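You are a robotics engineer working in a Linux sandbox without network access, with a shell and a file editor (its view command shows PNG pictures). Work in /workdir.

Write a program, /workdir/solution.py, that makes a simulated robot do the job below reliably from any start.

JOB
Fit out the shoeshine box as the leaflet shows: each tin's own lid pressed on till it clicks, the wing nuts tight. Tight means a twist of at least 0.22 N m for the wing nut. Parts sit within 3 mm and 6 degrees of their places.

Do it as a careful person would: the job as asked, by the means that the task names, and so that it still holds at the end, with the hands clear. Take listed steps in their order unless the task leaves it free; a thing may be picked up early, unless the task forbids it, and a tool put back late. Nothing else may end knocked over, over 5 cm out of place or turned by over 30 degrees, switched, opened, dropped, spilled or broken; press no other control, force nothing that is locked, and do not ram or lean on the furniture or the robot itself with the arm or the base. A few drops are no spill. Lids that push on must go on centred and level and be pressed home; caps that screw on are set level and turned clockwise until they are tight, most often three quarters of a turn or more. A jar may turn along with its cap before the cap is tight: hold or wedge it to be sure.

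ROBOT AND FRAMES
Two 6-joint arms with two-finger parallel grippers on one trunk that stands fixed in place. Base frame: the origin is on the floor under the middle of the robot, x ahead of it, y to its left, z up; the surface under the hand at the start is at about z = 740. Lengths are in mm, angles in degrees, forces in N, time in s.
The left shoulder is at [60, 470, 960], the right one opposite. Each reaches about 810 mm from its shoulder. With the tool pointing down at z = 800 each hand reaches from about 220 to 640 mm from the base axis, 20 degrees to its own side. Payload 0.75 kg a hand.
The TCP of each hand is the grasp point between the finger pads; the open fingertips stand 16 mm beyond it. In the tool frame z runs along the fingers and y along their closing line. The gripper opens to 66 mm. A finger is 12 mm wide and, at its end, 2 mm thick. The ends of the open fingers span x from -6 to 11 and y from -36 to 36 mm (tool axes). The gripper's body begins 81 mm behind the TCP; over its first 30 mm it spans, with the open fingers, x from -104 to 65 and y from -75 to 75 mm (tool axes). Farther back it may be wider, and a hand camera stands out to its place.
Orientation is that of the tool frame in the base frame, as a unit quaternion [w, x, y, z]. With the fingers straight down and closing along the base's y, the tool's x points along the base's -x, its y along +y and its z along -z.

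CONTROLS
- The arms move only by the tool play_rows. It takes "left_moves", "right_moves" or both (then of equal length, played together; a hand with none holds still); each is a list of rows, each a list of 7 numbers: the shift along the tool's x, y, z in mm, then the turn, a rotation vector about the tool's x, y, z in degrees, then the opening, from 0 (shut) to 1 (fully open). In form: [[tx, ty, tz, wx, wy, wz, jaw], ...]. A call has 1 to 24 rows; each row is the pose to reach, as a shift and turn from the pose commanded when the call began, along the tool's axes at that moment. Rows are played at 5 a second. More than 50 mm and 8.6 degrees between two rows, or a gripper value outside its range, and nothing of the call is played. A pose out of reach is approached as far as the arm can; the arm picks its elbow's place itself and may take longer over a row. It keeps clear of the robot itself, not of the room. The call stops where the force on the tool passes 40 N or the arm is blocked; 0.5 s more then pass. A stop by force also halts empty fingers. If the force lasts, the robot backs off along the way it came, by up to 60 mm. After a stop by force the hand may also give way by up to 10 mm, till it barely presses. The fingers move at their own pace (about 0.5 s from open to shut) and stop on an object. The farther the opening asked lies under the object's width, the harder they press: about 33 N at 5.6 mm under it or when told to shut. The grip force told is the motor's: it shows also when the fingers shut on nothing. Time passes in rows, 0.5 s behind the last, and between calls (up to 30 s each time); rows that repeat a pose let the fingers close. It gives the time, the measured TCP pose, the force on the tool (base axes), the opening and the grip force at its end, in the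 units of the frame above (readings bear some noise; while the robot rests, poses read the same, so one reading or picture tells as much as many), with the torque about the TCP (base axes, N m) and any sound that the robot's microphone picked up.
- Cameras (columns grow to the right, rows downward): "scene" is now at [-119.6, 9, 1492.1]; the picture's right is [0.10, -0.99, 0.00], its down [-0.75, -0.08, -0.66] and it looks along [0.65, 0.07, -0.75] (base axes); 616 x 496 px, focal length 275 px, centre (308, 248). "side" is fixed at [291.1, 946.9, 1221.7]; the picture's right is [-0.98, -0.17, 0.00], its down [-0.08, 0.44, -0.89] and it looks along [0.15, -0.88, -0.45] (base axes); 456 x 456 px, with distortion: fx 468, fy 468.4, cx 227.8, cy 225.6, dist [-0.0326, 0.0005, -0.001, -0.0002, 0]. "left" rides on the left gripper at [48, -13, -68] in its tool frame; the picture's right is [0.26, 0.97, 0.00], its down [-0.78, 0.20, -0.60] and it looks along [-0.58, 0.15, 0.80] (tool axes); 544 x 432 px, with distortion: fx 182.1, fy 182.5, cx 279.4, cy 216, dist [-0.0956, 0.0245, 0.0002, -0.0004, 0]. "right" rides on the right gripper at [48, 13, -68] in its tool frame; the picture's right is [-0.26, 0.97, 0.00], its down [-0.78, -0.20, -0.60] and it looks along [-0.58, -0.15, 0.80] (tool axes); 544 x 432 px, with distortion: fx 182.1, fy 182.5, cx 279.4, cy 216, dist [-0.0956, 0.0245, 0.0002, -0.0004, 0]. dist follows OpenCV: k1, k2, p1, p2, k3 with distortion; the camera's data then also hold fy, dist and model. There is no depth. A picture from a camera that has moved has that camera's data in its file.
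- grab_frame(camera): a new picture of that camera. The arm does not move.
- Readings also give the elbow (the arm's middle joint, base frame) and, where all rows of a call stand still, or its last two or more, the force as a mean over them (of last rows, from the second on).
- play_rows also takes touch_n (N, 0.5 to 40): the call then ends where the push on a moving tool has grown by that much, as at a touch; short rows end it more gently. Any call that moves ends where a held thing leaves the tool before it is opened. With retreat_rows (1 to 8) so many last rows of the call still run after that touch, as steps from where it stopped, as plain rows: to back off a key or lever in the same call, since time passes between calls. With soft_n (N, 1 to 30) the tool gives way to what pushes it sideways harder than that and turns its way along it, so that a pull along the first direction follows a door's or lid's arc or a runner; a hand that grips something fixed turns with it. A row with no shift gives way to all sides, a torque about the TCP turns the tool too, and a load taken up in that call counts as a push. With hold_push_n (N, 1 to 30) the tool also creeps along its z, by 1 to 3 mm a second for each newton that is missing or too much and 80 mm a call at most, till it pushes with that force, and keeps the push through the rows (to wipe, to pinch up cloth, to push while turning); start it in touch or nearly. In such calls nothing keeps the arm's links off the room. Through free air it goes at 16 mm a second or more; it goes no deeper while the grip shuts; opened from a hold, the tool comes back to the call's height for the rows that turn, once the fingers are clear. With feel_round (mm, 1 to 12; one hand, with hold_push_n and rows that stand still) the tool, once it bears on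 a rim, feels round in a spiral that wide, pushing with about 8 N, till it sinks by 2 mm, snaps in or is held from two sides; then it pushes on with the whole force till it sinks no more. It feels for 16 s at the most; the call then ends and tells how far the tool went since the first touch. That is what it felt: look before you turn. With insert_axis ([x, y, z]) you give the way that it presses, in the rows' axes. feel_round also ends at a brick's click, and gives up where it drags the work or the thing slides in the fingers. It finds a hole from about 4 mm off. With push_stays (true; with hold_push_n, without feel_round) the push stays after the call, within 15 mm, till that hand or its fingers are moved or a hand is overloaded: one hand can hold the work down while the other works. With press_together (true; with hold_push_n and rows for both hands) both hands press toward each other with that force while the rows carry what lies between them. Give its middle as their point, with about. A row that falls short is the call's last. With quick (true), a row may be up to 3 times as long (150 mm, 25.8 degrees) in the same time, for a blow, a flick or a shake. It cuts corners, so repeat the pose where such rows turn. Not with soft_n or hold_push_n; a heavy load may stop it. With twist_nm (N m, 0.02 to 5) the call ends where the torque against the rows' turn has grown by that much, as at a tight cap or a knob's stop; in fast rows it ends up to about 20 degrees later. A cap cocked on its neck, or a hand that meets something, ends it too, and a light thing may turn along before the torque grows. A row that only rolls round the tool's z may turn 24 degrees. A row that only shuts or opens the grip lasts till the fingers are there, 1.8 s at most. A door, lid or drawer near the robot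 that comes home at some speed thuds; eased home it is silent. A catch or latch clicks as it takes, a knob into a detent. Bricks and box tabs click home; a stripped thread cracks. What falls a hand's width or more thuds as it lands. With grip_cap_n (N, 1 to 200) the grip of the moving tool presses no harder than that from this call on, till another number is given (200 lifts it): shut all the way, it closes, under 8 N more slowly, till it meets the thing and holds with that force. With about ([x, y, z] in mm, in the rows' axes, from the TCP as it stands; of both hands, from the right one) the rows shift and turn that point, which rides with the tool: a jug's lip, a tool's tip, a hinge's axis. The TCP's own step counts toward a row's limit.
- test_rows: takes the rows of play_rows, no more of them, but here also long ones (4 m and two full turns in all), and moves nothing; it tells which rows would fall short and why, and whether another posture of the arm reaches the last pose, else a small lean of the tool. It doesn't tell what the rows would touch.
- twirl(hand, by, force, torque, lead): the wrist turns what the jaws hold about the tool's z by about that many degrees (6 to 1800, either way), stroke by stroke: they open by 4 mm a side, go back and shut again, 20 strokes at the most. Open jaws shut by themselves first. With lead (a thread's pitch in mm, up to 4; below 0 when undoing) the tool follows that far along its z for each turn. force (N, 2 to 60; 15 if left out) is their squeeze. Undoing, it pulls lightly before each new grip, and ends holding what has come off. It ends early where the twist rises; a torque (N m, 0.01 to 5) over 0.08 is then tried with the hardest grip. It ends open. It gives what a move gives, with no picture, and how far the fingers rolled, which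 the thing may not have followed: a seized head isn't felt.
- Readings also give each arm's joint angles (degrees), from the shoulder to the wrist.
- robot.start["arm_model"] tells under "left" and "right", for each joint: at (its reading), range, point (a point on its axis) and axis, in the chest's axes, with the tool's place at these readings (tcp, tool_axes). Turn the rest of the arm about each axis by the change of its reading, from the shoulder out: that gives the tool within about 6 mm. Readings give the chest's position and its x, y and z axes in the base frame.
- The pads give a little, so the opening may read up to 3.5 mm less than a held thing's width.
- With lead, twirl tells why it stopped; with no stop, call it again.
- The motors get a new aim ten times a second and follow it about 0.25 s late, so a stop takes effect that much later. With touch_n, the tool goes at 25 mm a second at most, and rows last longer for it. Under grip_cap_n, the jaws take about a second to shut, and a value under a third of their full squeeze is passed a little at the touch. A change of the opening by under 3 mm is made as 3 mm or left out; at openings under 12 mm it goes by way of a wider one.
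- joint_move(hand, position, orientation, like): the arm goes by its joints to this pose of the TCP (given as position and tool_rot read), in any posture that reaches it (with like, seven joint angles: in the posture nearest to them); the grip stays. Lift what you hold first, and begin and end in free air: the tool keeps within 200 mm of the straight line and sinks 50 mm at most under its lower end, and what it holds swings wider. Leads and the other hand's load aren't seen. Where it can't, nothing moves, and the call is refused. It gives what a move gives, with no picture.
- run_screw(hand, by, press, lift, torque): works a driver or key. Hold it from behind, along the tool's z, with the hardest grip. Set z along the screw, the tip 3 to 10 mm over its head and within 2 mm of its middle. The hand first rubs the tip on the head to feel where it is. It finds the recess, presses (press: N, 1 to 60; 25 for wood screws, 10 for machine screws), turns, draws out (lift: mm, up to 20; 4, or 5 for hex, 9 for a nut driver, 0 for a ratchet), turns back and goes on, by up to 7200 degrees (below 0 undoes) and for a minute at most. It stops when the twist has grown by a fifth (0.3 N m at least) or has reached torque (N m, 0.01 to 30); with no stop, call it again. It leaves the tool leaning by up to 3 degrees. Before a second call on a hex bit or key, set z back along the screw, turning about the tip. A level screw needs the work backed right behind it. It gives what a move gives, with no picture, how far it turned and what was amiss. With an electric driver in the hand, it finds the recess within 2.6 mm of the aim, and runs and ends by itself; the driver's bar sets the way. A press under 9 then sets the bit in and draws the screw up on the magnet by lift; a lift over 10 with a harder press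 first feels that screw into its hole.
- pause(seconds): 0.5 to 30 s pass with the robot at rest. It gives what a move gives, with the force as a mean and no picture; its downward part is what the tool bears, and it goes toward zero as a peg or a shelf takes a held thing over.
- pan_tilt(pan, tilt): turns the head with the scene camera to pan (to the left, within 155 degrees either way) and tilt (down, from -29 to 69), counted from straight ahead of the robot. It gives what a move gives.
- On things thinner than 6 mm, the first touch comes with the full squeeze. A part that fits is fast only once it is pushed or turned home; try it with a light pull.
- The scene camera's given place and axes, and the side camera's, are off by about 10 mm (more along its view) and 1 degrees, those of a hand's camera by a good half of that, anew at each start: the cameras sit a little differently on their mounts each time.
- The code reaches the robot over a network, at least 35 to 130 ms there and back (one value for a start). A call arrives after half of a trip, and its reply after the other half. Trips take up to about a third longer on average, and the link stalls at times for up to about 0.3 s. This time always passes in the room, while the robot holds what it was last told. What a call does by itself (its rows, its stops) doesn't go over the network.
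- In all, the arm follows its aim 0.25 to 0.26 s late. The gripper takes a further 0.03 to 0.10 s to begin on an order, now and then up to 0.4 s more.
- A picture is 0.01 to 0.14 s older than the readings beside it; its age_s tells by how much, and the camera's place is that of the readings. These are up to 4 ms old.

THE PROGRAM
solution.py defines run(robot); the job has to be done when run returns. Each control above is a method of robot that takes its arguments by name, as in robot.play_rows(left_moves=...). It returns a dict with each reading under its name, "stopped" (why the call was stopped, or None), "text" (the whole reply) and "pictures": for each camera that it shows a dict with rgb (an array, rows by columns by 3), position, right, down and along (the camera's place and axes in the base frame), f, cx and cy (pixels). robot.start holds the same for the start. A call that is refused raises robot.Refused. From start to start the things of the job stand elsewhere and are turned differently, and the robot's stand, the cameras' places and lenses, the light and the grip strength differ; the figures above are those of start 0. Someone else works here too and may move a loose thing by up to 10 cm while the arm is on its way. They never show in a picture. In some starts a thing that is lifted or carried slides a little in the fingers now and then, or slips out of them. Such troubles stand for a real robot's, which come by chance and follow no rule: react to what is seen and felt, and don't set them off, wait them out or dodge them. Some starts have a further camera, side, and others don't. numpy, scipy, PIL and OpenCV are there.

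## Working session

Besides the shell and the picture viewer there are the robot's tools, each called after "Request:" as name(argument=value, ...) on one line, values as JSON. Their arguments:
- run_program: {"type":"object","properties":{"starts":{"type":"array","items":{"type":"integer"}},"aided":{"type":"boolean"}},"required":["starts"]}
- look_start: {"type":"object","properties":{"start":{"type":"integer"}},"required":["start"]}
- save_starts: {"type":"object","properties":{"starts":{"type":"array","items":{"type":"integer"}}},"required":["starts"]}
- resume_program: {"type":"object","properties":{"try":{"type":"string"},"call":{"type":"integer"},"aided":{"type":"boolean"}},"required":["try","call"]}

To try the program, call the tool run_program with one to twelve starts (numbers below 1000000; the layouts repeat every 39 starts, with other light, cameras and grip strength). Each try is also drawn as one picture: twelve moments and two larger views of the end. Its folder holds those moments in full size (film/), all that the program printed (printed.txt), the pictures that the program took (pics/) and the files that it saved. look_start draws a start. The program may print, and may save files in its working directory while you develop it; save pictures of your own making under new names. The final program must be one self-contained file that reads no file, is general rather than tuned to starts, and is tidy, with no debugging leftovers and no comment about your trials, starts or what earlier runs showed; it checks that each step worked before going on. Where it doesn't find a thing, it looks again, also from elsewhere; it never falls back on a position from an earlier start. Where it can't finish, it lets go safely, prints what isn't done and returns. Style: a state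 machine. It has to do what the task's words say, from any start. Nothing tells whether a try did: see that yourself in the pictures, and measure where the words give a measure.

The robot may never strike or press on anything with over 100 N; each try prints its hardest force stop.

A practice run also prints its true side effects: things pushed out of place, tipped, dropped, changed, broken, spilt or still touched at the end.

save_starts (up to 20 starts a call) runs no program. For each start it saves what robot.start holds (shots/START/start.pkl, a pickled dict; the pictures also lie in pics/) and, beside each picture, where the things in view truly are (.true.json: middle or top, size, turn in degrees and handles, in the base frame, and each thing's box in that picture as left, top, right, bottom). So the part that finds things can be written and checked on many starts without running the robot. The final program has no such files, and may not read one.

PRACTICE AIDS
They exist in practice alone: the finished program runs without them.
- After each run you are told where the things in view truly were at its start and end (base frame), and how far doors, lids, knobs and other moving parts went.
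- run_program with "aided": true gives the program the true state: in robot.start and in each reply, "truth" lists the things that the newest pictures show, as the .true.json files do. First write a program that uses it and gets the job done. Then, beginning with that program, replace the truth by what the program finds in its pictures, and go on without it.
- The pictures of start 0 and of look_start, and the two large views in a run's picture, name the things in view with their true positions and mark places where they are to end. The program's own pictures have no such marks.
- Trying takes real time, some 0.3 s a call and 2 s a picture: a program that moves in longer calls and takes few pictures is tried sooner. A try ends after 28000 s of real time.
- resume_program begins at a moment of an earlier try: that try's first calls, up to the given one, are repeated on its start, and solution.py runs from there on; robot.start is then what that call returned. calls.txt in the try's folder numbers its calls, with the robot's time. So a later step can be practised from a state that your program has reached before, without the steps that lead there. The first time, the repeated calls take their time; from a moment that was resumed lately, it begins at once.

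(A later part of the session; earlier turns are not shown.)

```bash
cd /workdir && cat src/i_hands.py
```

```text
# ---------------------------------------------------------------- what the hands do

PARK = {hand: pose((250, -side * 520, 1080), DOWN) for hand, side in SIDE.items()}
ENTRY = {"long": 32, "short": 35, "tin": 7, "lid": 8, "bottle": 7, "dauber": 7, "bar": 28, "nut": 12, "pad": 12}
FEEL_PUSH = {"tin": 4, "bottle": 4, "bar": 6, "nut": 3, "pad": 6}
PECKS = [(0, 0)] * 3 + [(r * math.cos(2.4 * k), r * math.sin(2.4 * k)) for k, r in enumerate(np.linspace(0.6, 1.6, 10))]
LID_TOP, PRESS_FORCES = 10.4, (8, 16, 24, 30, 36)
SEATED, PERCHED = (0.8, 0.8, 0.3, 0.3, 0.3, 0.3), (10, 10, 8, 3, 3, 3)
ASKEW = {"long": (1, 0.5, 3, 0.3, 2, 0.2), "short": (1, 0.5, 3, 0.3, 4, 0.3), "bar": (1, 1, 4, 3, 2, 0.5), "pad": (3, 3, 3, 4, 4, 2)}
THIN_KINDS = DIVIDERS + ("nut",)
SURE_MERITS = (1.12, 1.02, 0.96, 0.92, 0.88, 0.85)
THREAD_START, TIGHT, STEADY_FORCE = 6.0, 0.4, 12.0


class Hands:
    """The moves of the job. Each checks that it worked and raises Trouble if it did not."""

    def __init__(self, cell, planner, finder, layout):
        self.cell, self.planner, self.finder, self.layout = cell, planner, finder, layout
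        self.box, self.bar, self.helper = cell.first("box"), cell.first("bar"), None

    def park(self, but=None):
        self.helper = None
        for arm in sorted(self.cell.arms.values(), key=lambda arm: -arm.T[2, 3]):
            if arm is not but and norm(unstep(inv(PARK[arm.hand]) @ arm.read)) > 40:
                self.planner.travel(arm, arm.tool_at(joints_for(arm.hand, PARK[arm.hand])))

    def retreat(self, arm, height=45):
        """Draw a hand up and away from whatever it touches."""
        ways = (lifted(arm.T, height), lifted(arm.T, height / 2), arm.T @ pose((0, 0, -height)))
        path = next(filter(None, (arm.line(T, 8) for T in ways)), None)
        if path:
            with contextlib.suppress(Trouble):
                arm.follow(path)

    @staticmethod
    def holds(arm):
        return max(arm.grasp.width - 4, 1.2) < arm.width < arm.grasp.width + 2.5

    def check_hold(self, arm):
        if not self.holds(arm):
            raise Trouble(f"the {arm.hand} hand has no proper hold")

    def clasp(self, plan, thing):
        """Shut the fingers on a thing; if they hold it, it goes along with them from now on."""
        arm = plan.arm
        arm.grasp, local = plan.grasp, inv(arm.T) @ thing.T @ plan.pick.twin
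        closing = plan.grasp.width + (vec(8, 4, 0, -4) if thing.fallen else vec(0))
        arm.grip(*closing[closing > 12], SHUT)
        if self.holds(arm):
            thing.put(arm, local, 1, 1, 1.5, 2, 2, 1.5)
            thing.seated = False

    def near(self, thing):
        """The large things that help to place a hand near a thing."""
        return [t for t in (self.box, self.bar) if t is not thing and t.known and not isinstance(t.parent, Arm)
                and norm((t.T - thing.T)[:3, 3]) < 330]

    def watch(self, arm, thing):
        """Look at a thing at the box, with the other hand too if it helps; the box has to show where it is expected."""
        things = [self.box] + [self.bar] * (self.bar.seated and thing is not self.bar) + [thing]
        if not any([self.box in self.cell.look(eye, *things)[1] for eye in (arm, self.helper) if eye]):
            if self.helper or not arm.held:
                raise Trouble("the box is not where it was")
            self.call_helper(arm, thing)
            self.watch(arm, thing)

    def call_helper(self, arm, thing):
        """Bring the idle hand to where it sees the held thing's foot from another side, and a divider by its face."""
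        if not self.helper:
            foot = at(thing.T, (STUD_X * (thing is self.bar) * SIDE[arm.hand] * np.sign(thing.T[1, 0]), 0, 0))
            eyes = [at(arm.T, arm.camera.local[:3, 3])]
            if thing.kind in DIVIDERS:
                foot, eyes = thing.middle, [thing.middle + thing.T[:3, :3] @ ry(angle) @ EZ for angle in range(-90, 91, 20)]
            helper, T = self.planner.vantage(foot, eyes)
            self.planner.travel(helper, T, FULL_OPENING)
            self.helper = helper

    @staticmethod
    def above(thing, hold, height):
        """The tool's pose over a grasp, with its fingertips so high above the thing."""
        tool = thing.T @ hold
        return lifted(tool, at(thing.T, thing.shape.points)[:, 2].max() - at(tool, PINCH)[2] + height)

    def approach(self, plan, thing):
        """Bring the open hand over a thing and look at it. Tells whether the plan's grasp still fits."""
        arm, hold, expected = plan.arm, plan.pick.twin @ plan.grasp.tool, thing.T
        self.planner.travel(arm, self.above(thing, hold, 28), plan.grasp.wide)
        view, shown = self.cell.look(arm, *self.near(thing), thing)
        if thing not in shown and not thing.parent and not self.finder.confirm(thing, view):
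            raise Trouble(f"the {thing.name} is not where it was")
        if thing.kind in DIVIDERS and thing.fallen:
            self.finder.turn_over(thing, [view])
        q, obstacles = arm.joints(thing.T @ hold), self.planner.obstacles(arm, [thing])
        return (norm((thing.T - expected)[:3, 3]) < 20 and q is not None
                and self.planner.clearance(arm, q, plan.grasp.wide, obstacles, 1) > 0)

    def pick(self, plan, thing):
        arm, hold = plan.arm, plan.pick.twin @ plan.grasp.tool
        arm.go(self.above(thing, hold, 9), 10)
        self.cell.look(arm, thing)
        arm.settle(self.above(thing, hold, 8), 2.0)
        if thing.fallen and thing.kind in THIN_KINDS:
            arm.go(raised(thing.T @ hold, 6), 5)
            arm.settle(raised(thing.T @ hold, 6), 0.8)
            arm.go(raised(thing.T @ hold, -2.5), 1.5, free=False)
        else:
            arm.go(thing.T @ hold, 7)
            arm.settle(thing.T @ hold, 1.5)
        lift = ENTRY[thing.kind] + 15 if thing.parent else 30
        self.clasp(plan, thing)
        self.check_hold(arm)
        arm.go(raised(arm.T, lift), 5)
        self.check_hold(arm)
        self.cell.look(arm, thing)

    def hand_over(self, plan, thing):
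        """Let the other hand take the held thing over in the air."""
        giver, taker = thing.parent, plan.arm

        def tool(back):
            return thing.T @ plan.pick.twin @ plan.grasp.tool @ pose((0, 0, -back))

        self.park(but=giver)
        self.planner.travel(giver, plan.goal.T @ inv(thing.local))
        self.planner.travel(taker, tool(55), plan.grasp.wide)
        for back in (35, 20, 0):
            self.check_hold(giver)
            if not (self.cell.look(giver, thing)[1] + self.cell.look(taker, thing)[1]):
                raise Trouble(f"the {thing.name} does not show in the hand")
            taker.go(tool(back), 5)
        taker.settle(tool(0), 1.2)
        self.clasp(plan, thing)
        idle = self.cell.other(thing.parent)
        idle.grip(min(FULL_OPENING, idle.grasp.width + 10))
        idle.go(idle.T @ pose((0, 0, -55)), 5)
        self.park(but=thing.parent)
        self.check_hold(taker)
        self.cell.look(taker, thing)

    def stance_for(self, plan, thing):
        """The stance at a plan's goal for the thing as it now lies in the hand."""
        grasp = plan.grasp._replace(tool=inv(thing.local))
        return self.planner.placing(plan.arm, thing, grasp, plan.goal, 40.0) or plan.place

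    def let_go(self, plan, thing, parent):
        """Unload the arm, open the fingers as far as there is room, and draw them up."""
        arm, grasp = plan.arm, plan.grasp
        self.park(but=arm)
        obstacles = self.planner.obstacles(arm)
        openings = np.linspace(grasp.wide, grasp.loose, 5)
        arm.grip(SHUT)
        thing.hand_to(parent, 0.5, 0.5, 1, 1, 1, 0.5)
        arm.grip(next((o for o in openings if self.planner.clearance(arm, arm.q, o, obstacles, 2) > 1.5), grasp.loose))
        self.retreat(arm, 45)

    def set_down(self, plan, thing):
        """Stand the held thing on the table or on the bar."""
        arm = plan.arm
        place = plan.goal.T @ self.stance_for(plan, thing).twin
        self.planner.travel(arm, raised(place, 30) @ inv(thing.local))
        self.check_hold(arm)
        self.cell.look(arm, *self.near(thing), thing)
        arm.go(raised(place, 6) @ inv(thing.local), 6)
        self.cell.look(arm, thing)
        arm.go(raised(place, -1.5) @ inv(thing.local), 2, free=False)
        self.check_hold(arm)
        self.let_go(plan, thing, None)
        thing.put(None, flat(*thing.T[:2, 3], place[2, 3], yaw_of(thing.T)), self.finder.doubt(thing))
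        self.cell.look(arm, thing)

    def lay_down(self, arm):
        """Get rid of a held thing that can't be stood up: on a free spot if there is one, else where it is."""
        thing, tool = arm.held, self.planner.bedding(arm)
        if tool is not None:
            with contextlib.suppress(Trouble):
                self.planner.travel(arm, raised(tool, 30))
                self.cell.look(arm, *self.near(thing), thing)
                arm.go(raised(tool, 6), 6)
                arm.go(raised(tool, -1), 2, free=False)
                arm.grip(SHUT)
        thing.lose()
        arm.grip(arm.grasp.wide)
        self.retreat(arm, 80)

    def hover(self, plan, thing, seat):
        """Bring the held thing just over its seat in the box, looking at both as it comes nearer."""
        arm, entry = plan.arm, ENTRY[thing.kind]

        def aim(height, swing=0):
            return self.box.T @ raised(seat, height) @ flat(0, 0, 0, swing) @ inv(thing.local)

        def room(swing):
            q = arm.joints(aim(entry + 24, swing))
            return -99 if q is None else self.planner.clearance(arm, q, arm.width, self.planner.obstacles(arm), 9, thing) - strain(q)

        swing = max((20, -20, 15, -15, 25, -25), key=room) if thing.kind == "long" else 0
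        self.planner.travel(arm, aim(max(entry + 24, 45), swing))
        for height, swing in [(entry + 14, swing)] * bool(swing) + [(entry + 12, 0), (entry + 4, 0)]:
            self.check_hold(arm)
            self.watch(arm, thing)
            arm.go(aim(height, swing), 5)

    def height(self, thing, seat):
        return (inv(self.box.T @ seat) @ thing.T)[2, 3]

    def sink(self, plan, thing, seat, floor):
        """Lower the held thing into its seat down to floor: straight if it goes, else feeling or pecking for it."""
        arm, entry = plan.arm, ENTRY[thing.kind]
        for count, peck in enumerate(PECKS[:4] if thing.kind in FEEL_PUSH else PECKS):
            def aim(height):
                return self.box.T @ shifted(seat, (*peck, height)) @ inv(thing.local)
            if count or thing.kind == "dauber":
                with contextlib.suppress(Trouble):
                    self.call_helper(arm, thing)
            self.watch(arm, thing)
            if floor > entry - 3:
                return arm.poise(aim(floor), thing.local[:3, 3])
            arm.settle(aim(entry + 2.5))
            for stop in sorted({max(floor, entry - 4.5), floor}, reverse=True):
                arm.go(aim(stop), 1.5 if stop > entry - 8 else 3, free=False)
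                if self.height(thing, seat) > stop + 2.5:
                    break
            if self.height(thing, seat) > floor + 2.5 and thing.kind in FEEL_PUSH:
                arm.follow([arm.q] * 2, hold_push_n=FEEL_PUSH[thing.kind], feel_round=3, insert_axis=(-arm.T[2, :3]).tolist())
            self.check_hold(arm)
            self.watch(arm, thing)
            if self.height(thing, seat) < floor + 3:
                return None
            arm.go(raised(arm.T, entry + 4 - self.height(thing, seat)), 3)
        raise Trouble(f"the {thing.name} does not go in")

    def sway_down(self, arm, divider, start, depth, across, along):
        """Lower the held divider from the pose start, while it sways along its slots and each of its ends across."""
        path = []
        for k in range(round(4 * depth)):
            one, other = across * math.sin(k / 1.9), across * math.cos(k / 1.9)
            sway = flat(along * math.sin(k / 1.3), (one + other) / 2, -k / 4, math.degrees((one - other) / 2 / divider.shape.high[0]))
            path.append(arm.joints(start @ sway @ inv(divider.local)))
        if any(q is None for q in path):
            raise Trouble(f"the {arm.hand} arm can't reach there")
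        arm.follow(path, free=False)
        self.check_hold(arm)
        self.watch(arm, divider)

    def slot_in(self, arm, divider, seat):
        """Get both ends of a divider into their slots, then a short one's notch over the long one, and push it home."""
        entry = ENTRY[divider.kind]
        with contextlib.suppress(Trouble):
            self.call_helper(arm, divider)
        for sway in (1.2, 1.8, 2.2):
            self.watch(arm, divider)
            arm.settle(self.box.T @ raised(seat, entry + 3) @ inv(divider.local), 0.7)
            self.watch(arm, divider)
            self.sway_down(arm, divider, self.box.T @ raised(seat, entry + 1), entry - 23, sway, 0.7 * sway)
            ends = at(inv(self.box.T) @ divider.T, corners(vec(-1, 1) * divider.shape.high[0], [0], [0]))
            if ends[:, 2].max() < WALL_Z - 1.5:
                break
            arm.go(raised(arm.T, entry + 8 - self.height(divider, seat)), 3)
        else:
            raise Trouble(f"the {divider.name} does not go in")
        for sway in (0.8, 1.6):
            if divider.kind == "short" and self.height(divider, seat) > 15:
                arm.go(raised(arm.T, 21 - self.height(divider, seat)), 2, free=False)
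                self.sway_down(arm, divider, divider.T, 11, 0, sway)
        arm.go(raised(arm.T, -1.5 - self.height(divider, seat)), 2, free=False)
        self.watch(arm, divider)
        if self.height(divider, seat) > 8:
            raise Trouble(f"the {divider.name} does not go home")

    def insert(self, plan, thing):
        stance = self.stance_for(plan, thing)
        seat = plan.goal.local @ stance.twin
        self.hover(plan, thing, seat)
        if thing.kind in DIVIDERS:
            self.slot_in(plan.arm, thing, seat)
        else:
            self.sink(plan, thing, seat, stance.drop)
        self.let_go(plan, thing, self.box)
        thing.put(self.box, seat, *SEATED)

    def look_at(self, point, views):
        """One more view of a point, from another side than these."""
        arm, T = self.planner.vantage(point, [view.frame().T[:3, 3] for view in views])
        self.park(but=arm)
        self.planner.travel(arm, T, FULL_OPENING)
        return self.cell.look(arm, *[t for t in (self.box, self.bar) if t.known and (t is self.box or t.seated)])

    def trace(self, thing):
        """Find a thing that has slipped or been moved: look round its last place, from ever more sides till it is sure."""
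        last, thing.last = thing.last[:3, 3], None
        self.park()
        views, point = [self.cell.picture()], np.r_[last[:2], TABLE_Z + 20]
        for sure in (9,) * (thing.kind in DISCS) + SURE_MERITS:
            views.append(self.look_at(point, views[1:])[0])
            merit, T, doubt = self.finder.locate(thing, views, last, len(views) > 2)
            looked, point = point, at(T, thing.shape.middle) if merit > 0.7 else np.r_[last[:2] + RANDOM.normal(0, 50, 2), TABLE_Z + 20]
            if merit > sure and norm(point - looked) < (10 if doubt is PROPPED else 100):
                thing.put(None, T, *doubt)
                self.finder.follow_up(views[::-1], [thing])
                if thing.kind in DISCS or thing.kind in DIVIDERS and thing.fallen:
                    self.finder.turn_over(thing, views)
                return self.finder.look_round(thing, views)
        self.finder.ghosts.append(last)
        raise Trouble(f"the {thing.name} is not to be seen")

    def verify(self, thing, seat):
        """Measure how a thing has come to lie in the box; from more sides, unless it plainly is in its seat."""
        thing.put(self.box, seat, *SEATED)
        top = at(thing.T, EZ * thing.shape.high[2])
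        arm = next((arm for arm in self.cell.arms.values() if norm(arm.T[:3, 3] - top) < 130), None)
        view, shown = self.cell.look(arm, self.box) if arm else self.look_at(top, [])
        if self.box not in shown:
            raise Trouble("the box is not where it was")
        views, doubt = [view], ASKEW.get(thing.kind, (4, 4, 2, 7, 7, 0))
        while True:
            seated = self.finder.rate(thing, self.box, seat, SEATED, views)[0]
            askew, local = self.finder.rate(thing, self.box, raised(seat, 3), doubt, views)
            askew -= (0.11 if len(views) == 1 else 0.05) + 0.25 * ((inv(seat) @ local)[2, 3] < -0.7)
            if seated > max(askew, 0.85) or len(views) == 3:
                break
            views.append(self.look_at(top, views)[0])
        if max(seated, askew) < 0.62:
            thing.lose()
            raise Trouble(f"the {thing.name} is not in its place")
        thing.put(self.box, seat if seated > askew else local, *SEATED)
        self.finder.follow_up(views, [thing])
        if thing.kind in DISCS and len(views) == 3:
            self.finder.turn_over(thing, views)
            if thing.fallen:
                raise Trouble(f"the {thing.name} is upside down")

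    def alight(self, arm, tool, ground):
        """Bring the shut fingertips down to a pose on or beside a thing, looking at that thing on the way."""
        tool = inv(ground.T) @ tool
        self.planner.travel(arm, raised(ground.T @ tool, 40), SHUT)
        self.cell.look(arm, ground)
        arm.go(raised(ground.T @ tool, 10), 7)
        arm.settle(raised(ground.T @ tool, 8), 1.2)
        arm.go(ground.T @ tool, 2, free=False)

    def touch(self, thing, point, busy=None):
        """Set the shut fingertips of the free hand that gets there best on a point of a thing. Gives that arm."""
        touched = [thing] + [t for t in self.cell.things if t.kind == "tin"]
        stances = [(stance, arm) for arm in self.cell.arms.values()
                   if arm is not busy and (stance := self.planner.poke(arm, point, self.planner.obstacles(arm, touched)))]
        if not stances:
            raise Trouble(f"no fingertip gets at the {thing.name}")
        stance, arm = min(stances, key=lambda pair: pair[0].cost)
        if not busy:
            self.park(but=arm)
        self.alight(arm, stance.tool, thing.parent or thing)
        return arm

    def press(self, lid):
        """Press a lid straight down, harder and harder, till it clicks."""
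        arm, known = self.touch(lid, at(lid.T, EZ * LID_TOP)), len(self.cell.sounds)
        touch = arm.q
        for force in PRESS_FORCES:
            stopped = arm.follow([arm.bearing(touch, -EZ * share * force) for share in (0.85, 1, 1)], free=False)["stopped"]
            if stopped or self.cell.sounds[known:]:
                break
        if not stopped:
            arm.follow([arm.bearing(touch, -EZ * share * force) for share in (0.6, 0.2)], free=False)
        self.retreat(arm)

    def push(self, thing, ways):
        """Push a thing from the side along the first of some ways for which there is room. Gives that way."""
        self.park()
        way, shove = next(((way, shove) for way in ways if (shove := self.planner.shove(thing, way))), (None, None))
        if not shove:
            raise Trouble(f"no fingertip gets beside the {thing.name}")
        arm, ground = shove.arm, thing.parent or thing
        end = inv(ground.T) @ shifted(shove.tool, shove.stroke)
        self.alight(arm, shove.tool, ground)
        arm.go(ground.T @ end, max(1.5, norm(way) / 16), free=False)
        arm.go(shifted(ground.T @ end, -5 * unit(shove.stroke)), 3, free=False)
        self.retreat(arm)
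        return way

    def start_nut(self, plan, nut):
        """Set the held nut on its stud with the wrist wound back, and turn it under a light push."""
        arm = plan.arm
        seats = [plan.goal.local @ twin for twin in TWINS["tin"]]
        rolls = [(abs(SIDE[arm.hand] * q[5] + 155), k) for k, seat in enumerate(seats)
                 if (q := arm.joints(self.box.T @ seat @ inv(nut.local))) is not None]
        if not rolls:
            raise Trouble("the stud is out of reach")
        seat = seats[min(rolls)[1]]
        self.hover(plan, nut, seat)
        self.sink(plan, nut, seat, THREAD_START)
        self.park(but=arm)
        while SIDE[arm.hand] * arm.q[5] < 100:
            before = arm.q[5]
            reply = arm.roll(65, 6.5, -nut.local[:3, 2], about=nut.local[:3, 3].tolist(), hold_push_n=3, twist_nm=0.3)
            if reply["stopped"] or abs(arm.q[5] - before) < 30:
                break
        self.check_hold(arm)
        height = self.height(nut, seat)
        self.let_go(plan, nut, self.box)
        nut.put(self.box, flat(*seat[:2, 3], seat[2, 3] + height, yaw_of(nut.local)), 0.3, 0.3, 1, 0.5, 0.5, 3)
        self.watch(arm, nut)

    def straddle(self, arm, nut):
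        """The tool's pose with a finger on either side of a nut's hub, between its wings, the wrist wound back."""
        axis = flat(*nut.T[:3, 3], yaw_of(nut.T))
        tools = [axis @ pose((0, 0, 22), rz(yaw) @ DOWN) @ pose((-1, 0, 0)) for yaw in (-20, 160)]
        rolls = [(abs(SIDE[arm.hand] * q[5] + 60), k) for k, T in enumerate(tools) if (q := arm.joints(T)) is not None]
        if not rolls:
            raise Trouble("the stud is out of reach")
        return tools[min(rolls)[1]]

    def screw(self, nut):
        """Run a started nut down by its wings, half a turn a stroke, and tighten it."""
        arm = min(self.cell.arms.values(), key=lambda arm: reach(arm, nut.T[:3, 3]))
        self.planner.travel(arm, raised(self.straddle(arm, nut), 24), 50)
        idle = []
        for _ in range(16):
            self.watch(arm, nut)
            tool = self.straddle(arm, nut)
            turn_back = SIDE[arm.hand] * (arm.joints(tool)[5] - arm.q[5])
            if abs(turn_back) > 20:
                arm.roll(turn_back, 20)
            arm.settle(tool, 0.8)
            arm.grip(20)
            begin = arm.q[5]
            reply = arm.roll(min(215, 160 - SIDE[arm.hand] * begin), 10, twist_nm=0.15)
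            tight = bool(reply["stopped"]) and self.tighten(arm, float(np.median(idle or [0.12])))
            idle += [] if reply["stopped"] else [arm.twist]
            turned = SIDE[arm.hand] * (arm.q[5] - begin)
            nut.local = nut.local @ flat(0, 0, -turned / 430, min(0, 35 - turned))
            nut.loosen(0, 0, 0.3, 0, 0, 8)
            arm.roll(-8, 8)
            arm.grip(50)
            if self.helper:
                self.retreat(self.helper)
                self.park(but=arm)
            if tight:
                self.retreat(arm, 35)
                self.watch(arm, nut)
                return
            arm.roll(8 - turned, 20)
        raise Trouble("the nut does not tighten")

    def tighten(self, arm, idle):
        """Turn on in small steps till the twist is well above that of the wrist alone."""
        twists = [abs(arm.twist) - abs(idle)]
        while len(twists) < 50 and SIDE[arm.hand] * arm.q[5] < 165:
            if np.mean(twists[-2:]) >= TIGHT:
                return True
            if not self.helper and sum(twist > 0.12 for twist in twists) > 15:
                self.steady(arm)
            arm.roll(1.0 if twists[-1] > 0.12 else 2.5, 5)
            twists.append(abs(arm.twist) - abs(idle))
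        return False

    def steady(self, arm):
        """Keep the box from turning along with a nut: the other hand bears on the far end of the bar."""
        helper = self.touch(self.bar, self.bar.summit(self.bar.T[:3, 0] * 105 * SIDE[arm.hand] * np.sign(self.bar.T[1, 0])), arm)
        helper.follow([helper.bearing(helper.q, -EZ * STEADY_FORCE)] * 2, free=False)
        self.helper = helper

    def pinch_stud(self, arm, x, lean):
        def tool(height):
            return raised(self.layout.stud_tool(arm, self.box.T, x, lean), height)
        self.planner.travel(arm, tool(40), 30)
        self.cell.measure(self.cell.picture(arm), self.box, doubts=self.box.doubts + [PERCHED])
        arm.go(tool(22), 8)
        self.cell.look(arm, self.box)
        arm.go(tool(0), 6)
        arm.settle(tool(0), 1.0)
        arm.grasp = STUD_GRASP
        arm.grip(SHUT)
        self.check_hold(arm)

    def haul(self, haul):
        """Take the box by its two studs and set it down at its new place."""
        (near, near_x), (far, far_x) = haul.near, haul.far
        leans = self.layout.stud_leans(near, near_x, haul.pull + self.layout.carry(haul.pull[-1], haul.goal))
        self.pinch_stud(near, near_x, leans[0])
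        if len(haul.pull) > 1:
            near.follow(self.layout.stud_path(near, near_x, haul.pull, leans), free=False)
            self.box.put(None, haul.pull[-1], 4, 6, 3, 1, 1.5, 2)
            self.check_hold(near)
            self.cell.look(None, self.box)
            self.cell.look(near, self.box)
        self.pinch_stud(far, far_x, self.layout.stud_leans(far, far_x, [self.box.T] + self.layout.carry(self.box.T, haul.goal))[0])
        for _ in range(5):
            self.carry((near, far) if near_x > 0 else (far, near), haul.goal)
            if norm((self.box.T - haul.goal)[:3, 3] * vec(0.5, 0.5, 1)) < 8 and abs(wrap(yaw_of(self.box.T) - yaw_of(haul.goal))) < 5:
                break
        self.box.put(None, flat(*self.box.T[:2, 3], TABLE_Z, yaw_of(self.box.T)), 4, 4, FLAT, FLAT, FLAT, 1.5)
        self.cell.play({arm: ([arm.q], 30) for arm in (near, far)}, False)
        for arm in (near, far):
            self.retreat(arm, 40)
            self.cell.look(arm, self.box)

    def carry(self, arms, goal):
        """Take the box toward goal, from where the hands hold it by its studs (that at its +x end first)."""
        def follow_hands():
            ends = np.array([at(arm.T, STUD_HOLD) for arm in arms])
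            x, y, z = ends[0] - ends[1]
            R = rz(math.degrees(math.atan2(y, x))) @ ry(-math.degrees(math.atan2(z, math.hypot(x, y))))
            self.box.put(None, pose(ends.mean(0), R) @ pose(-HOLD_Z * EZ), *PERCHED)
            return math.hypot(x, y, z) / 2

        half = follow_hands()
        poses, moves = [self.box.T] + self.layout.carry(self.box.T, goal), {}
        for arm, x in zip(arms, (half, -half)):
            self.check_hold(arm)
            leans = self.layout.stud_leans(arm, x, poses, [180 - tilt_of(inv(self.box.T) @ arm.T)])
            moves[arm] = self.layout.stud_path(arm, x, poses, leans), SHUT
        self.cell.play(moves, False)
        follow_hands()
```

```bash
cd /workdir && cat src/j_job.py
```

```text
# ---------------------------------------------------------------- the job

COLOURS = ("black", "brown", "neutral")
THINGS = [("leaflet", "leaflet", None), ("box", "box", None), ("footrest bar", "bar", None), ("foot pad", "pad", None),
          ("pad's rest", "rest", None), ("rack", "rack", None), ("long divider", "long", None),
          *[("short divider", "short", None)] * 2, *[(f"{c}-capped bottle", "bottle", c) for c in ("blue", "red")],
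          *[(f"{c} {kind}", kind, c) for c in COLOURS for kind in ("tin", "lid")],
          *[("dauber", "dauber", None)] * 2, *[("wing nut", "nut", None)] * 2]
LEAFLET = [("long", None, flat(0, 0, DECK_Z)),
           *[("short", None, flat(x, 0, DECK_Z, 90)) for x in (-CROSS_X, CROSS_X)],
           *[(kind, colour, flat(x, -ROW_Y, z)) for kind, z in (("tin", POCKET_Z), ("lid", POCKET_Z + LID_SEAT))
             for colour, x in zip(COLOURS, (-POCKET_X, 0, POCKET_X))],
           ("bottle", "blue", flat(-POCKET_X, ROW_Y, POCKET_Z)),
           *[("dauber", None, flat(x, ROW_Y, POCKET_Z)) for x in (-DAUBER_X, DAUBER_X)],
           ("bottle", "red", flat(POCKET_X, ROW_Y, POCKET_Z)),
           ("bar", None, flat(0, 0, GABLE_Z)),
           *[("nut", None, flat(x, 0, GABLE_Z + BAR_HEIGHT)) for x in (-STUD_X, STUD_X)],
           ("pad", None, flat(0, 0, GABLE_Z + BAR_HEIGHT - PEG_LENGTH))]
DROPS = {"tin": range(0, 19, 2), "lid": range(8, 19, 2), "pad": (0, 3, 6)}
LAST_GRASPS = {"nut": pinches((0, 0, 4), 16.5, 14, most=0)}
SLIDING_KINDS = ("bar", "pad")
MOST_TROUBLES = 8


class State(enum.Enum):
    SURVEY = enum.auto()
    LOOK_OVER = enum.auto()
    SEARCH = enum.auto()
    TRACE = enum.auto()
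    PLAN = enum.auto()
    MOVE_BOX = enum.auto()
    SLIDE = enum.auto()
    APPROACH = enum.auto()
    PICK = enum.auto()
    SET_DOWN = enum.auto()
    HAND_OVER = enum.auto()
    LAY_DOWN = enum.auto()
    INSERT = enum.auto()
    VERIFY = enum.auto()
    CHECK = enum.auto()
    NUDGE = enum.auto()
    PRESS = enum.auto()
    SCREW = enum.auto()
    RECOVER = enum.auto()
    FINISH = enum.auto()
    DONE = enum.auto()


class Task:
    """One part's place in the box, and how far the work on it has come."""

    def __init__(self, box, kind, colour, seat):
        self.kind, self.colour, self.seat = kind, colour, seat
        self.goal = Goal(box, seat, DROPS.get(kind, (0,)), LAST_GRASPS.get(kind))
        self.thing, self.done, self.troubles, self.nudges, self.presses, self.first_sound = None, False, 0, 0, 0, 0

    def suits(self, thing):
        return (thing.kind, thing.colour) == (self.kind, self.colour)


class Job:
    """The state machine: each state is the method of its name, which gives the next state."""

    def __init__(self, robot):
        self.cell = Cell(robot)
        self.planner, self.finder = Planner(self.cell), Finder(self.cell)
        self.things = [self.cell.add(*entry) for entry in THINGS]
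        self.layout, self.box = Layout(self.cell, self.planner), self.cell.first("box")
        self.hands = Hands(self.cell, self.planner, self.finder, self.layout)
        self.tasks = [Task(self.box, *entry) for entry in LEAFLET]
        self.state, self.searches, self.box_place, self.haul = State.SURVEY, 0, None, None
        self.thing, self.leg, self.tries, self.handed = None, None, 0, False

    @property
    def task(self):
        return next((task for task in self.tasks if not task.done), self.tasks[-1])

    def run(self):
        while self.state is not State.DONE:
            self.state = self.advance()

    def advance(self):
        try:
            return getattr(self, self.state.name.lower())()
        except Exception as trouble:
            print(f"{self.state.name}: {trouble}")
            self.task.troubles += 1
            if self.state is State.FINISH:
                return State.DONE
            return State.RECOVER if self.task.troubles <= MOST_TROUBLES + 3 else State.FINISH

    def survey(self):
        """Clear the head's view, find the large things, and look at all the table with both hands."""
        paths = {arm: self.planner.sweep(arm, arm.q, arm.joints(PARK[arm.hand])) for arm in self.cell.arms.values()}
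        length = max(map(len, paths.values()))
        self.cell.play({arm: (path + path[-1:] * (length - len(path)), FULL_OPENING) for arm, path in paths.items()})
        self.cell.robot.pan_tilt(pan=0, tilt=48)
        views = [self.cell.picture()]
        for arm in self.cell.arms.values():
            for T in vantages(arm):
                arm.follow(self.planner.sweep(arm, arm.q, arm.joints(T)))
                views.append(self.cell.picture(arm))
            arm.follow(self.planner.sweep(arm, arm.q, paths[arm][-1]))
        self.finder.take_bearings(views)
        self.finder.find_all(self.things, views)
        return State.PLAN

    def look_over(self):
        self.hands.park()
        self.finder.refresh()
        return State.PLAN

    def search(self):
        """Look for what is missing with both hands, from other places each time."""
        views = []
        self.searches += 1
        for arm in self.cell.arms.values():
            for T in vantages(arm, 1.0):
                with contextlib.suppress(Trouble):
                    self.planner.travel(arm, T, FULL_OPENING)
                    views.append(self.cell.picture(arm))
                    self.finder.follow_up(views[-1:], [self.box, self.finder.table])
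            self.hands.park()
        views.append(self.cell.picture())
        self.finder.find_all([t for t in self.things if t.local is None], views)
        if self.has_work:
            return State.PLAN
        for thing in [t for t in self.things if t.local is None and self.task.suits(t)][:1]:
            thing.last = self.finder.locate(thing, views)[1]
        raise Trouble("a part is missing")

    def trace(self):
        """Find a lost thing again; one that has come to lie at its seat is left there and checked."""
        thing, task = next(t for t in self.things if t.lost), self.task
        self.hands.trace(thing)
        if task.suits(thing) and not task.thing and self.box.known and not thing.fallen:
            off = inv(task.goal.T) @ thing.T
            if norm(off[:3, 3]) < 15 and (thing.kind in ROUND_KINDS + ("nut",) or abs(wrap(yaw_of(off), 180)) < 6):
                thing.hand_to(self.box, *SEATED)
                self.thing, task.thing, thing.seated = thing, thing, True
                return State.SCREW if thing.kind == "nut" else State.CHECK
        return State.LOOK_OVER

    def spares(self):
        return [t for t in self.things if t.known and not t.seated and self.task.suits(t)]

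    @property
    def has_work(self):
        """Whether the box and a part for the task at hand are known."""
        return self.box.known and bool(self.task.thing or self.spares())

    def plan(self):
        """Decide what is to be moved next, and how."""
        if self.thing and isinstance(self.thing.parent, Arm):
            return self.plan_held()
        if self.task.done or self.task.troubles > MOST_TROUBLES:
            return State.FINISH
        if any(thing.lost for thing in self.things):
            return State.TRACE
        if not self.has_work or self.searches < 2 and not all(thing.known for thing in self.things):
            return State.SEARCH
        if not self.box_is_set:
            return self.plan_box()
        if self.task.thing:
            return State.VERIFY
        self.thing = min(self.spares(), key=lambda t: norm((t.T - self.task.goal.T)[:3, 3]) + 500 * (not t.parent and not t.fallen))
        if self.task.kind == "lid":
            tin = next(task.thing for task in self.tasks if (task.kind, task.colour) == ("tin", self.task.colour))
            self.task.goal.local = flat(*(tin.local[:2, 3] + 0.4 * (self.task.seat - tin.local)[:2, 3]), self.task.seat[2, 3])
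        self.leg = self.layout.route(self.thing, self.task.goal)
        if self.leg is None:
            self.task.troubles += 0.5
            self.thing, self.leg = self.layout.make_way(self.thing, self.task.goal)
        if self.leg:
            return State.APPROACH
        if self.thing.fallen or self.thing.kind in SLIDING_KINDS and not self.thing.parent:
            return State.SLIDE
        self.thing.lose()
        raise Trouble(f"there is no way to bring the {self.thing.name}")

    @property
    def box_is_set(self):
        """Whether the box stands where it was put; the fuller it is, the farther it may have strayed."""
        if not self.box.known or self.box_place is None:
            return False
        strayed = norm(unstep(inv(self.box_place) @ self.box.T) * vec(1, 1, 1, 3, 3, 3))
        return self.layout.bar.seated or strayed < (50 if self.tasks[0].done else 25)

    def plan_held(self):
        """A part in a hand gets two tries at its place; else it is stood up to be taken anew, handed over or laid down."""
        thing, task = self.thing, self.task
        wanted = task.suits(thing) and self.box.known and self.box_place is not None and (self.tries < 2 or thing.kind in DIVIDERS)
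        self.leg = self.layout.put_away(thing.parent, [task.goal] * (wanted and task.goal.admits(thing)))
        if self.leg:
            return State.INSERT if self.leg.goal.parent else State.SET_DOWN
        return State.LAY_DOWN if self.handed or thing.kind == "nut" else State.HAND_OVER

    def plan_box(self):
        """Choose where the box is to stand; whatever is in its way is moved first."""
        stuck = collections.Counter()
        for landing in self.layout.landings()[:400]:
            if any(stuck[thing] > 1 for thing in landing.blockers) or stuck.total() > 12:
                continue
            if not self.tasks[0].done and not self.admits_divider(landing):
                continue
            stays = np.array_equal(landing.T, self.box.T)
            self.haul = None if stays else self.layout.haul(landing.T)
            pull = [self.box.T] if stays else self.haul.pull
            blockers = landing.blockers + [t for t in self.layout.touched(pull[1:], 5) if t.kind in GRASPS]
            if blockers:
                self.thing = min(blockers, key=lambda thing: thing.kind == "bar")
                self.leg = self.layout.aside(self.thing, [self.box.T, landing.T] + pull[-1:] * (self.thing.kind != "bar"))
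                if self.leg:
                    return State.APPROACH
                stuck[self.thing] += 1
            elif not stays:
                return State.MOVE_BOX
            else:
                self.box_place = self.box.T
                if self.box.T[1, 0] > 0 and not self.tasks[0].done:
                    self.tasks[1:3] = sorted(self.tasks[1:3], key=lambda task: -task.goal.T[1, 3])
                return State.PLAN
        self.thing = next((thing for thing in stuck if thing.kind in SLIDING_KINDS), None)
        if self.thing:
            return State.SLIDE
        raise Trouble("there is no room for the box")

    def admits_divider(self, landing):
        """Whether a hand could take the long divider from the rack and put it in, were the box at a landing."""
        with contextlib.ExitStack() as stack:
            stack.enter_context(self.box.imagined(None, landing.T))
            for thing in landing.blockers:
                stack.enter_context(thing.imagined(None, None))
            return self.layout.direct(self.cell.first("long"), self.tasks[0].goal, 12.0) is not None

    def move_box(self):
        self.hands.haul(self.haul)
        return State.LOOK_OVER

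    def slide(self):
        """Slide a part that no hand can take where it lies to where one can, and find it again."""
        self.task.troubles += 0.5
        try:
            way = self.hands.push(self.thing, self.layout.ways_in(self.thing)[:8])
            self.thing.local = shifted(self.thing.T, way)
        finally:
            self.thing.lose()
        return State.LOOK_OVER

    def approach(self):
        if self.hands.approach(self.leg, self.thing):
            return State.PICK
        self.task.troubles += 0.5
        self.hands.retreat(self.leg.arm)
        return State.PLAN

    def pick(self):
        self.tries, self.handed = 0, False
        self.hands.pick(self.leg, self.thing)
        if self.leg.goal is None:
            return State.PLAN
        return State.INSERT if self.leg.goal.parent else State.SET_DOWN

    def set_down(self):
        self.hands.set_down(self.leg, self.thing)
        return State.LOOK_OVER

    def hand_over(self):
        self.handed = True
        plan = self.planner.meeting(self.thing, self.task.goal if self.task.suits(self.thing) and self.box.known else None)
        if plan:
            self.hands.hand_over(plan, self.thing)
        return State.PLAN

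    def lay_down(self):
        self.task.troubles += 0.5
        self.hands.lay_down(self.thing.parent)
        return State.LOOK_OVER

    def insert(self):
        self.tries += 1
        self.task.first_sound = len(self.cell.sounds)
        if self.thing.kind == "nut":
            self.hands.start_nut(self.leg, self.thing)
        else:
            self.hands.insert(self.leg, self.thing)
        if self.leg.goal is not self.task.goal:
            return State.LOOK_OVER
        self.task.thing, self.thing.seated = self.thing, True
        return State.VERIFY

    def verify(self):
        if self.task.kind == "nut":
            return State.SCREW
        self.hands.verify(self.task.thing, self.task.goal.local)
        return State.CHECK

    def misfit(self, task):
        """How far a task's part is from its seat: sideways, in height, and tilted."""
        off = inv(task.seat) @ task.thing.local
        return norm(off[:2, 3]), off[2, 3], tilt_of(off)

    @property
    def clicked(self):
        return any("snap" in sound for sound in self.cell.sounds[self.task.first_sound:])

    def check(self):
        """See that the part sits in its place, and go on to press it home if it is a lid."""
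        task = self.task
        aside, high, tilt = self.misfit(task)
        if aside > 3 or high > 2.5 + (task.kind == "lid") or tilt > 4.5:
            if task.kind in DISCS and aside < 12 and task.nudges < 4:
                return State.NUDGE
            task.thing.seated = False
            raise Trouble(f"the {task.thing.name} does not sit right")
        if task.kind == "lid" and not self.clicked:
            if task.presses < 2:
                return State.PRESS
            print(f"no click was heard from the {task.thing.name}")
        task.done = True
        return State.LOOK_OVER

    def nudge(self):
        """A lid that hangs on its tin's rim has to go toward its high side; a tin has to go toward its pocket."""
        task, thing = self.task, self.task.thing
        task.nudges += 1
        way = (task.goal.T - thing.T)[:3, 3] * vec(1, 1, 0)
        if task.kind == "lid" and norm(way) < 6:
            way = unit(thing.T[:3, 2] * vec(1, 1, 0)) * (4 if self.clicked or task.nudges == 3 else -4)
        self.hands.push(thing, [way])
        return State.VERIFY

    def press(self):
        self.task.presses += 1
        self.hands.press(self.task.thing)
        return State.VERIFY

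    def screw(self):
        self.hands.screw(self.task.thing)
        self.task.done = True
        return State.LOOK_OVER

    def recover(self):
        """Draw the hands back. A part that has left the fingers has to be looked for."""
        if self.task.thing and not (self.task.thing.seated and self.task.thing.parent):
            self.task.thing.seated = False
            self.task.thing, self.task.nudges, self.task.presses = None, 0, 0
        for arm in self.cell.arms.values():
            held = arm.held
            if held and arm.width < max(arm.grasp.width - 6, 1.2):
                held.lose()
            if self.planner.clearance(arm, arm.q, arm.width, self.planner.obstacles(arm), 15, arm.held) < 15:
                if not arm.held:
                    arm.grip(min(FULL_OPENING, arm.width + 8))
                self.hands.retreat(arm)
        return State.LOOK_OVER if self.finder.table.known else State.SURVEY

    def finish(self):
        left = [f"{task.colour or ''} {task.kind}".strip() for task in self.tasks if not task.done]
        print("not done: " + ", ".join(left) if left else "the box is fitted out")
        for arm in self.cell.arms.values():
            if arm.held:
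                self.hands.lay_down(arm)
        self.hands.park()
        return State.DONE


def run(robot):
    Job(robot).run()
```

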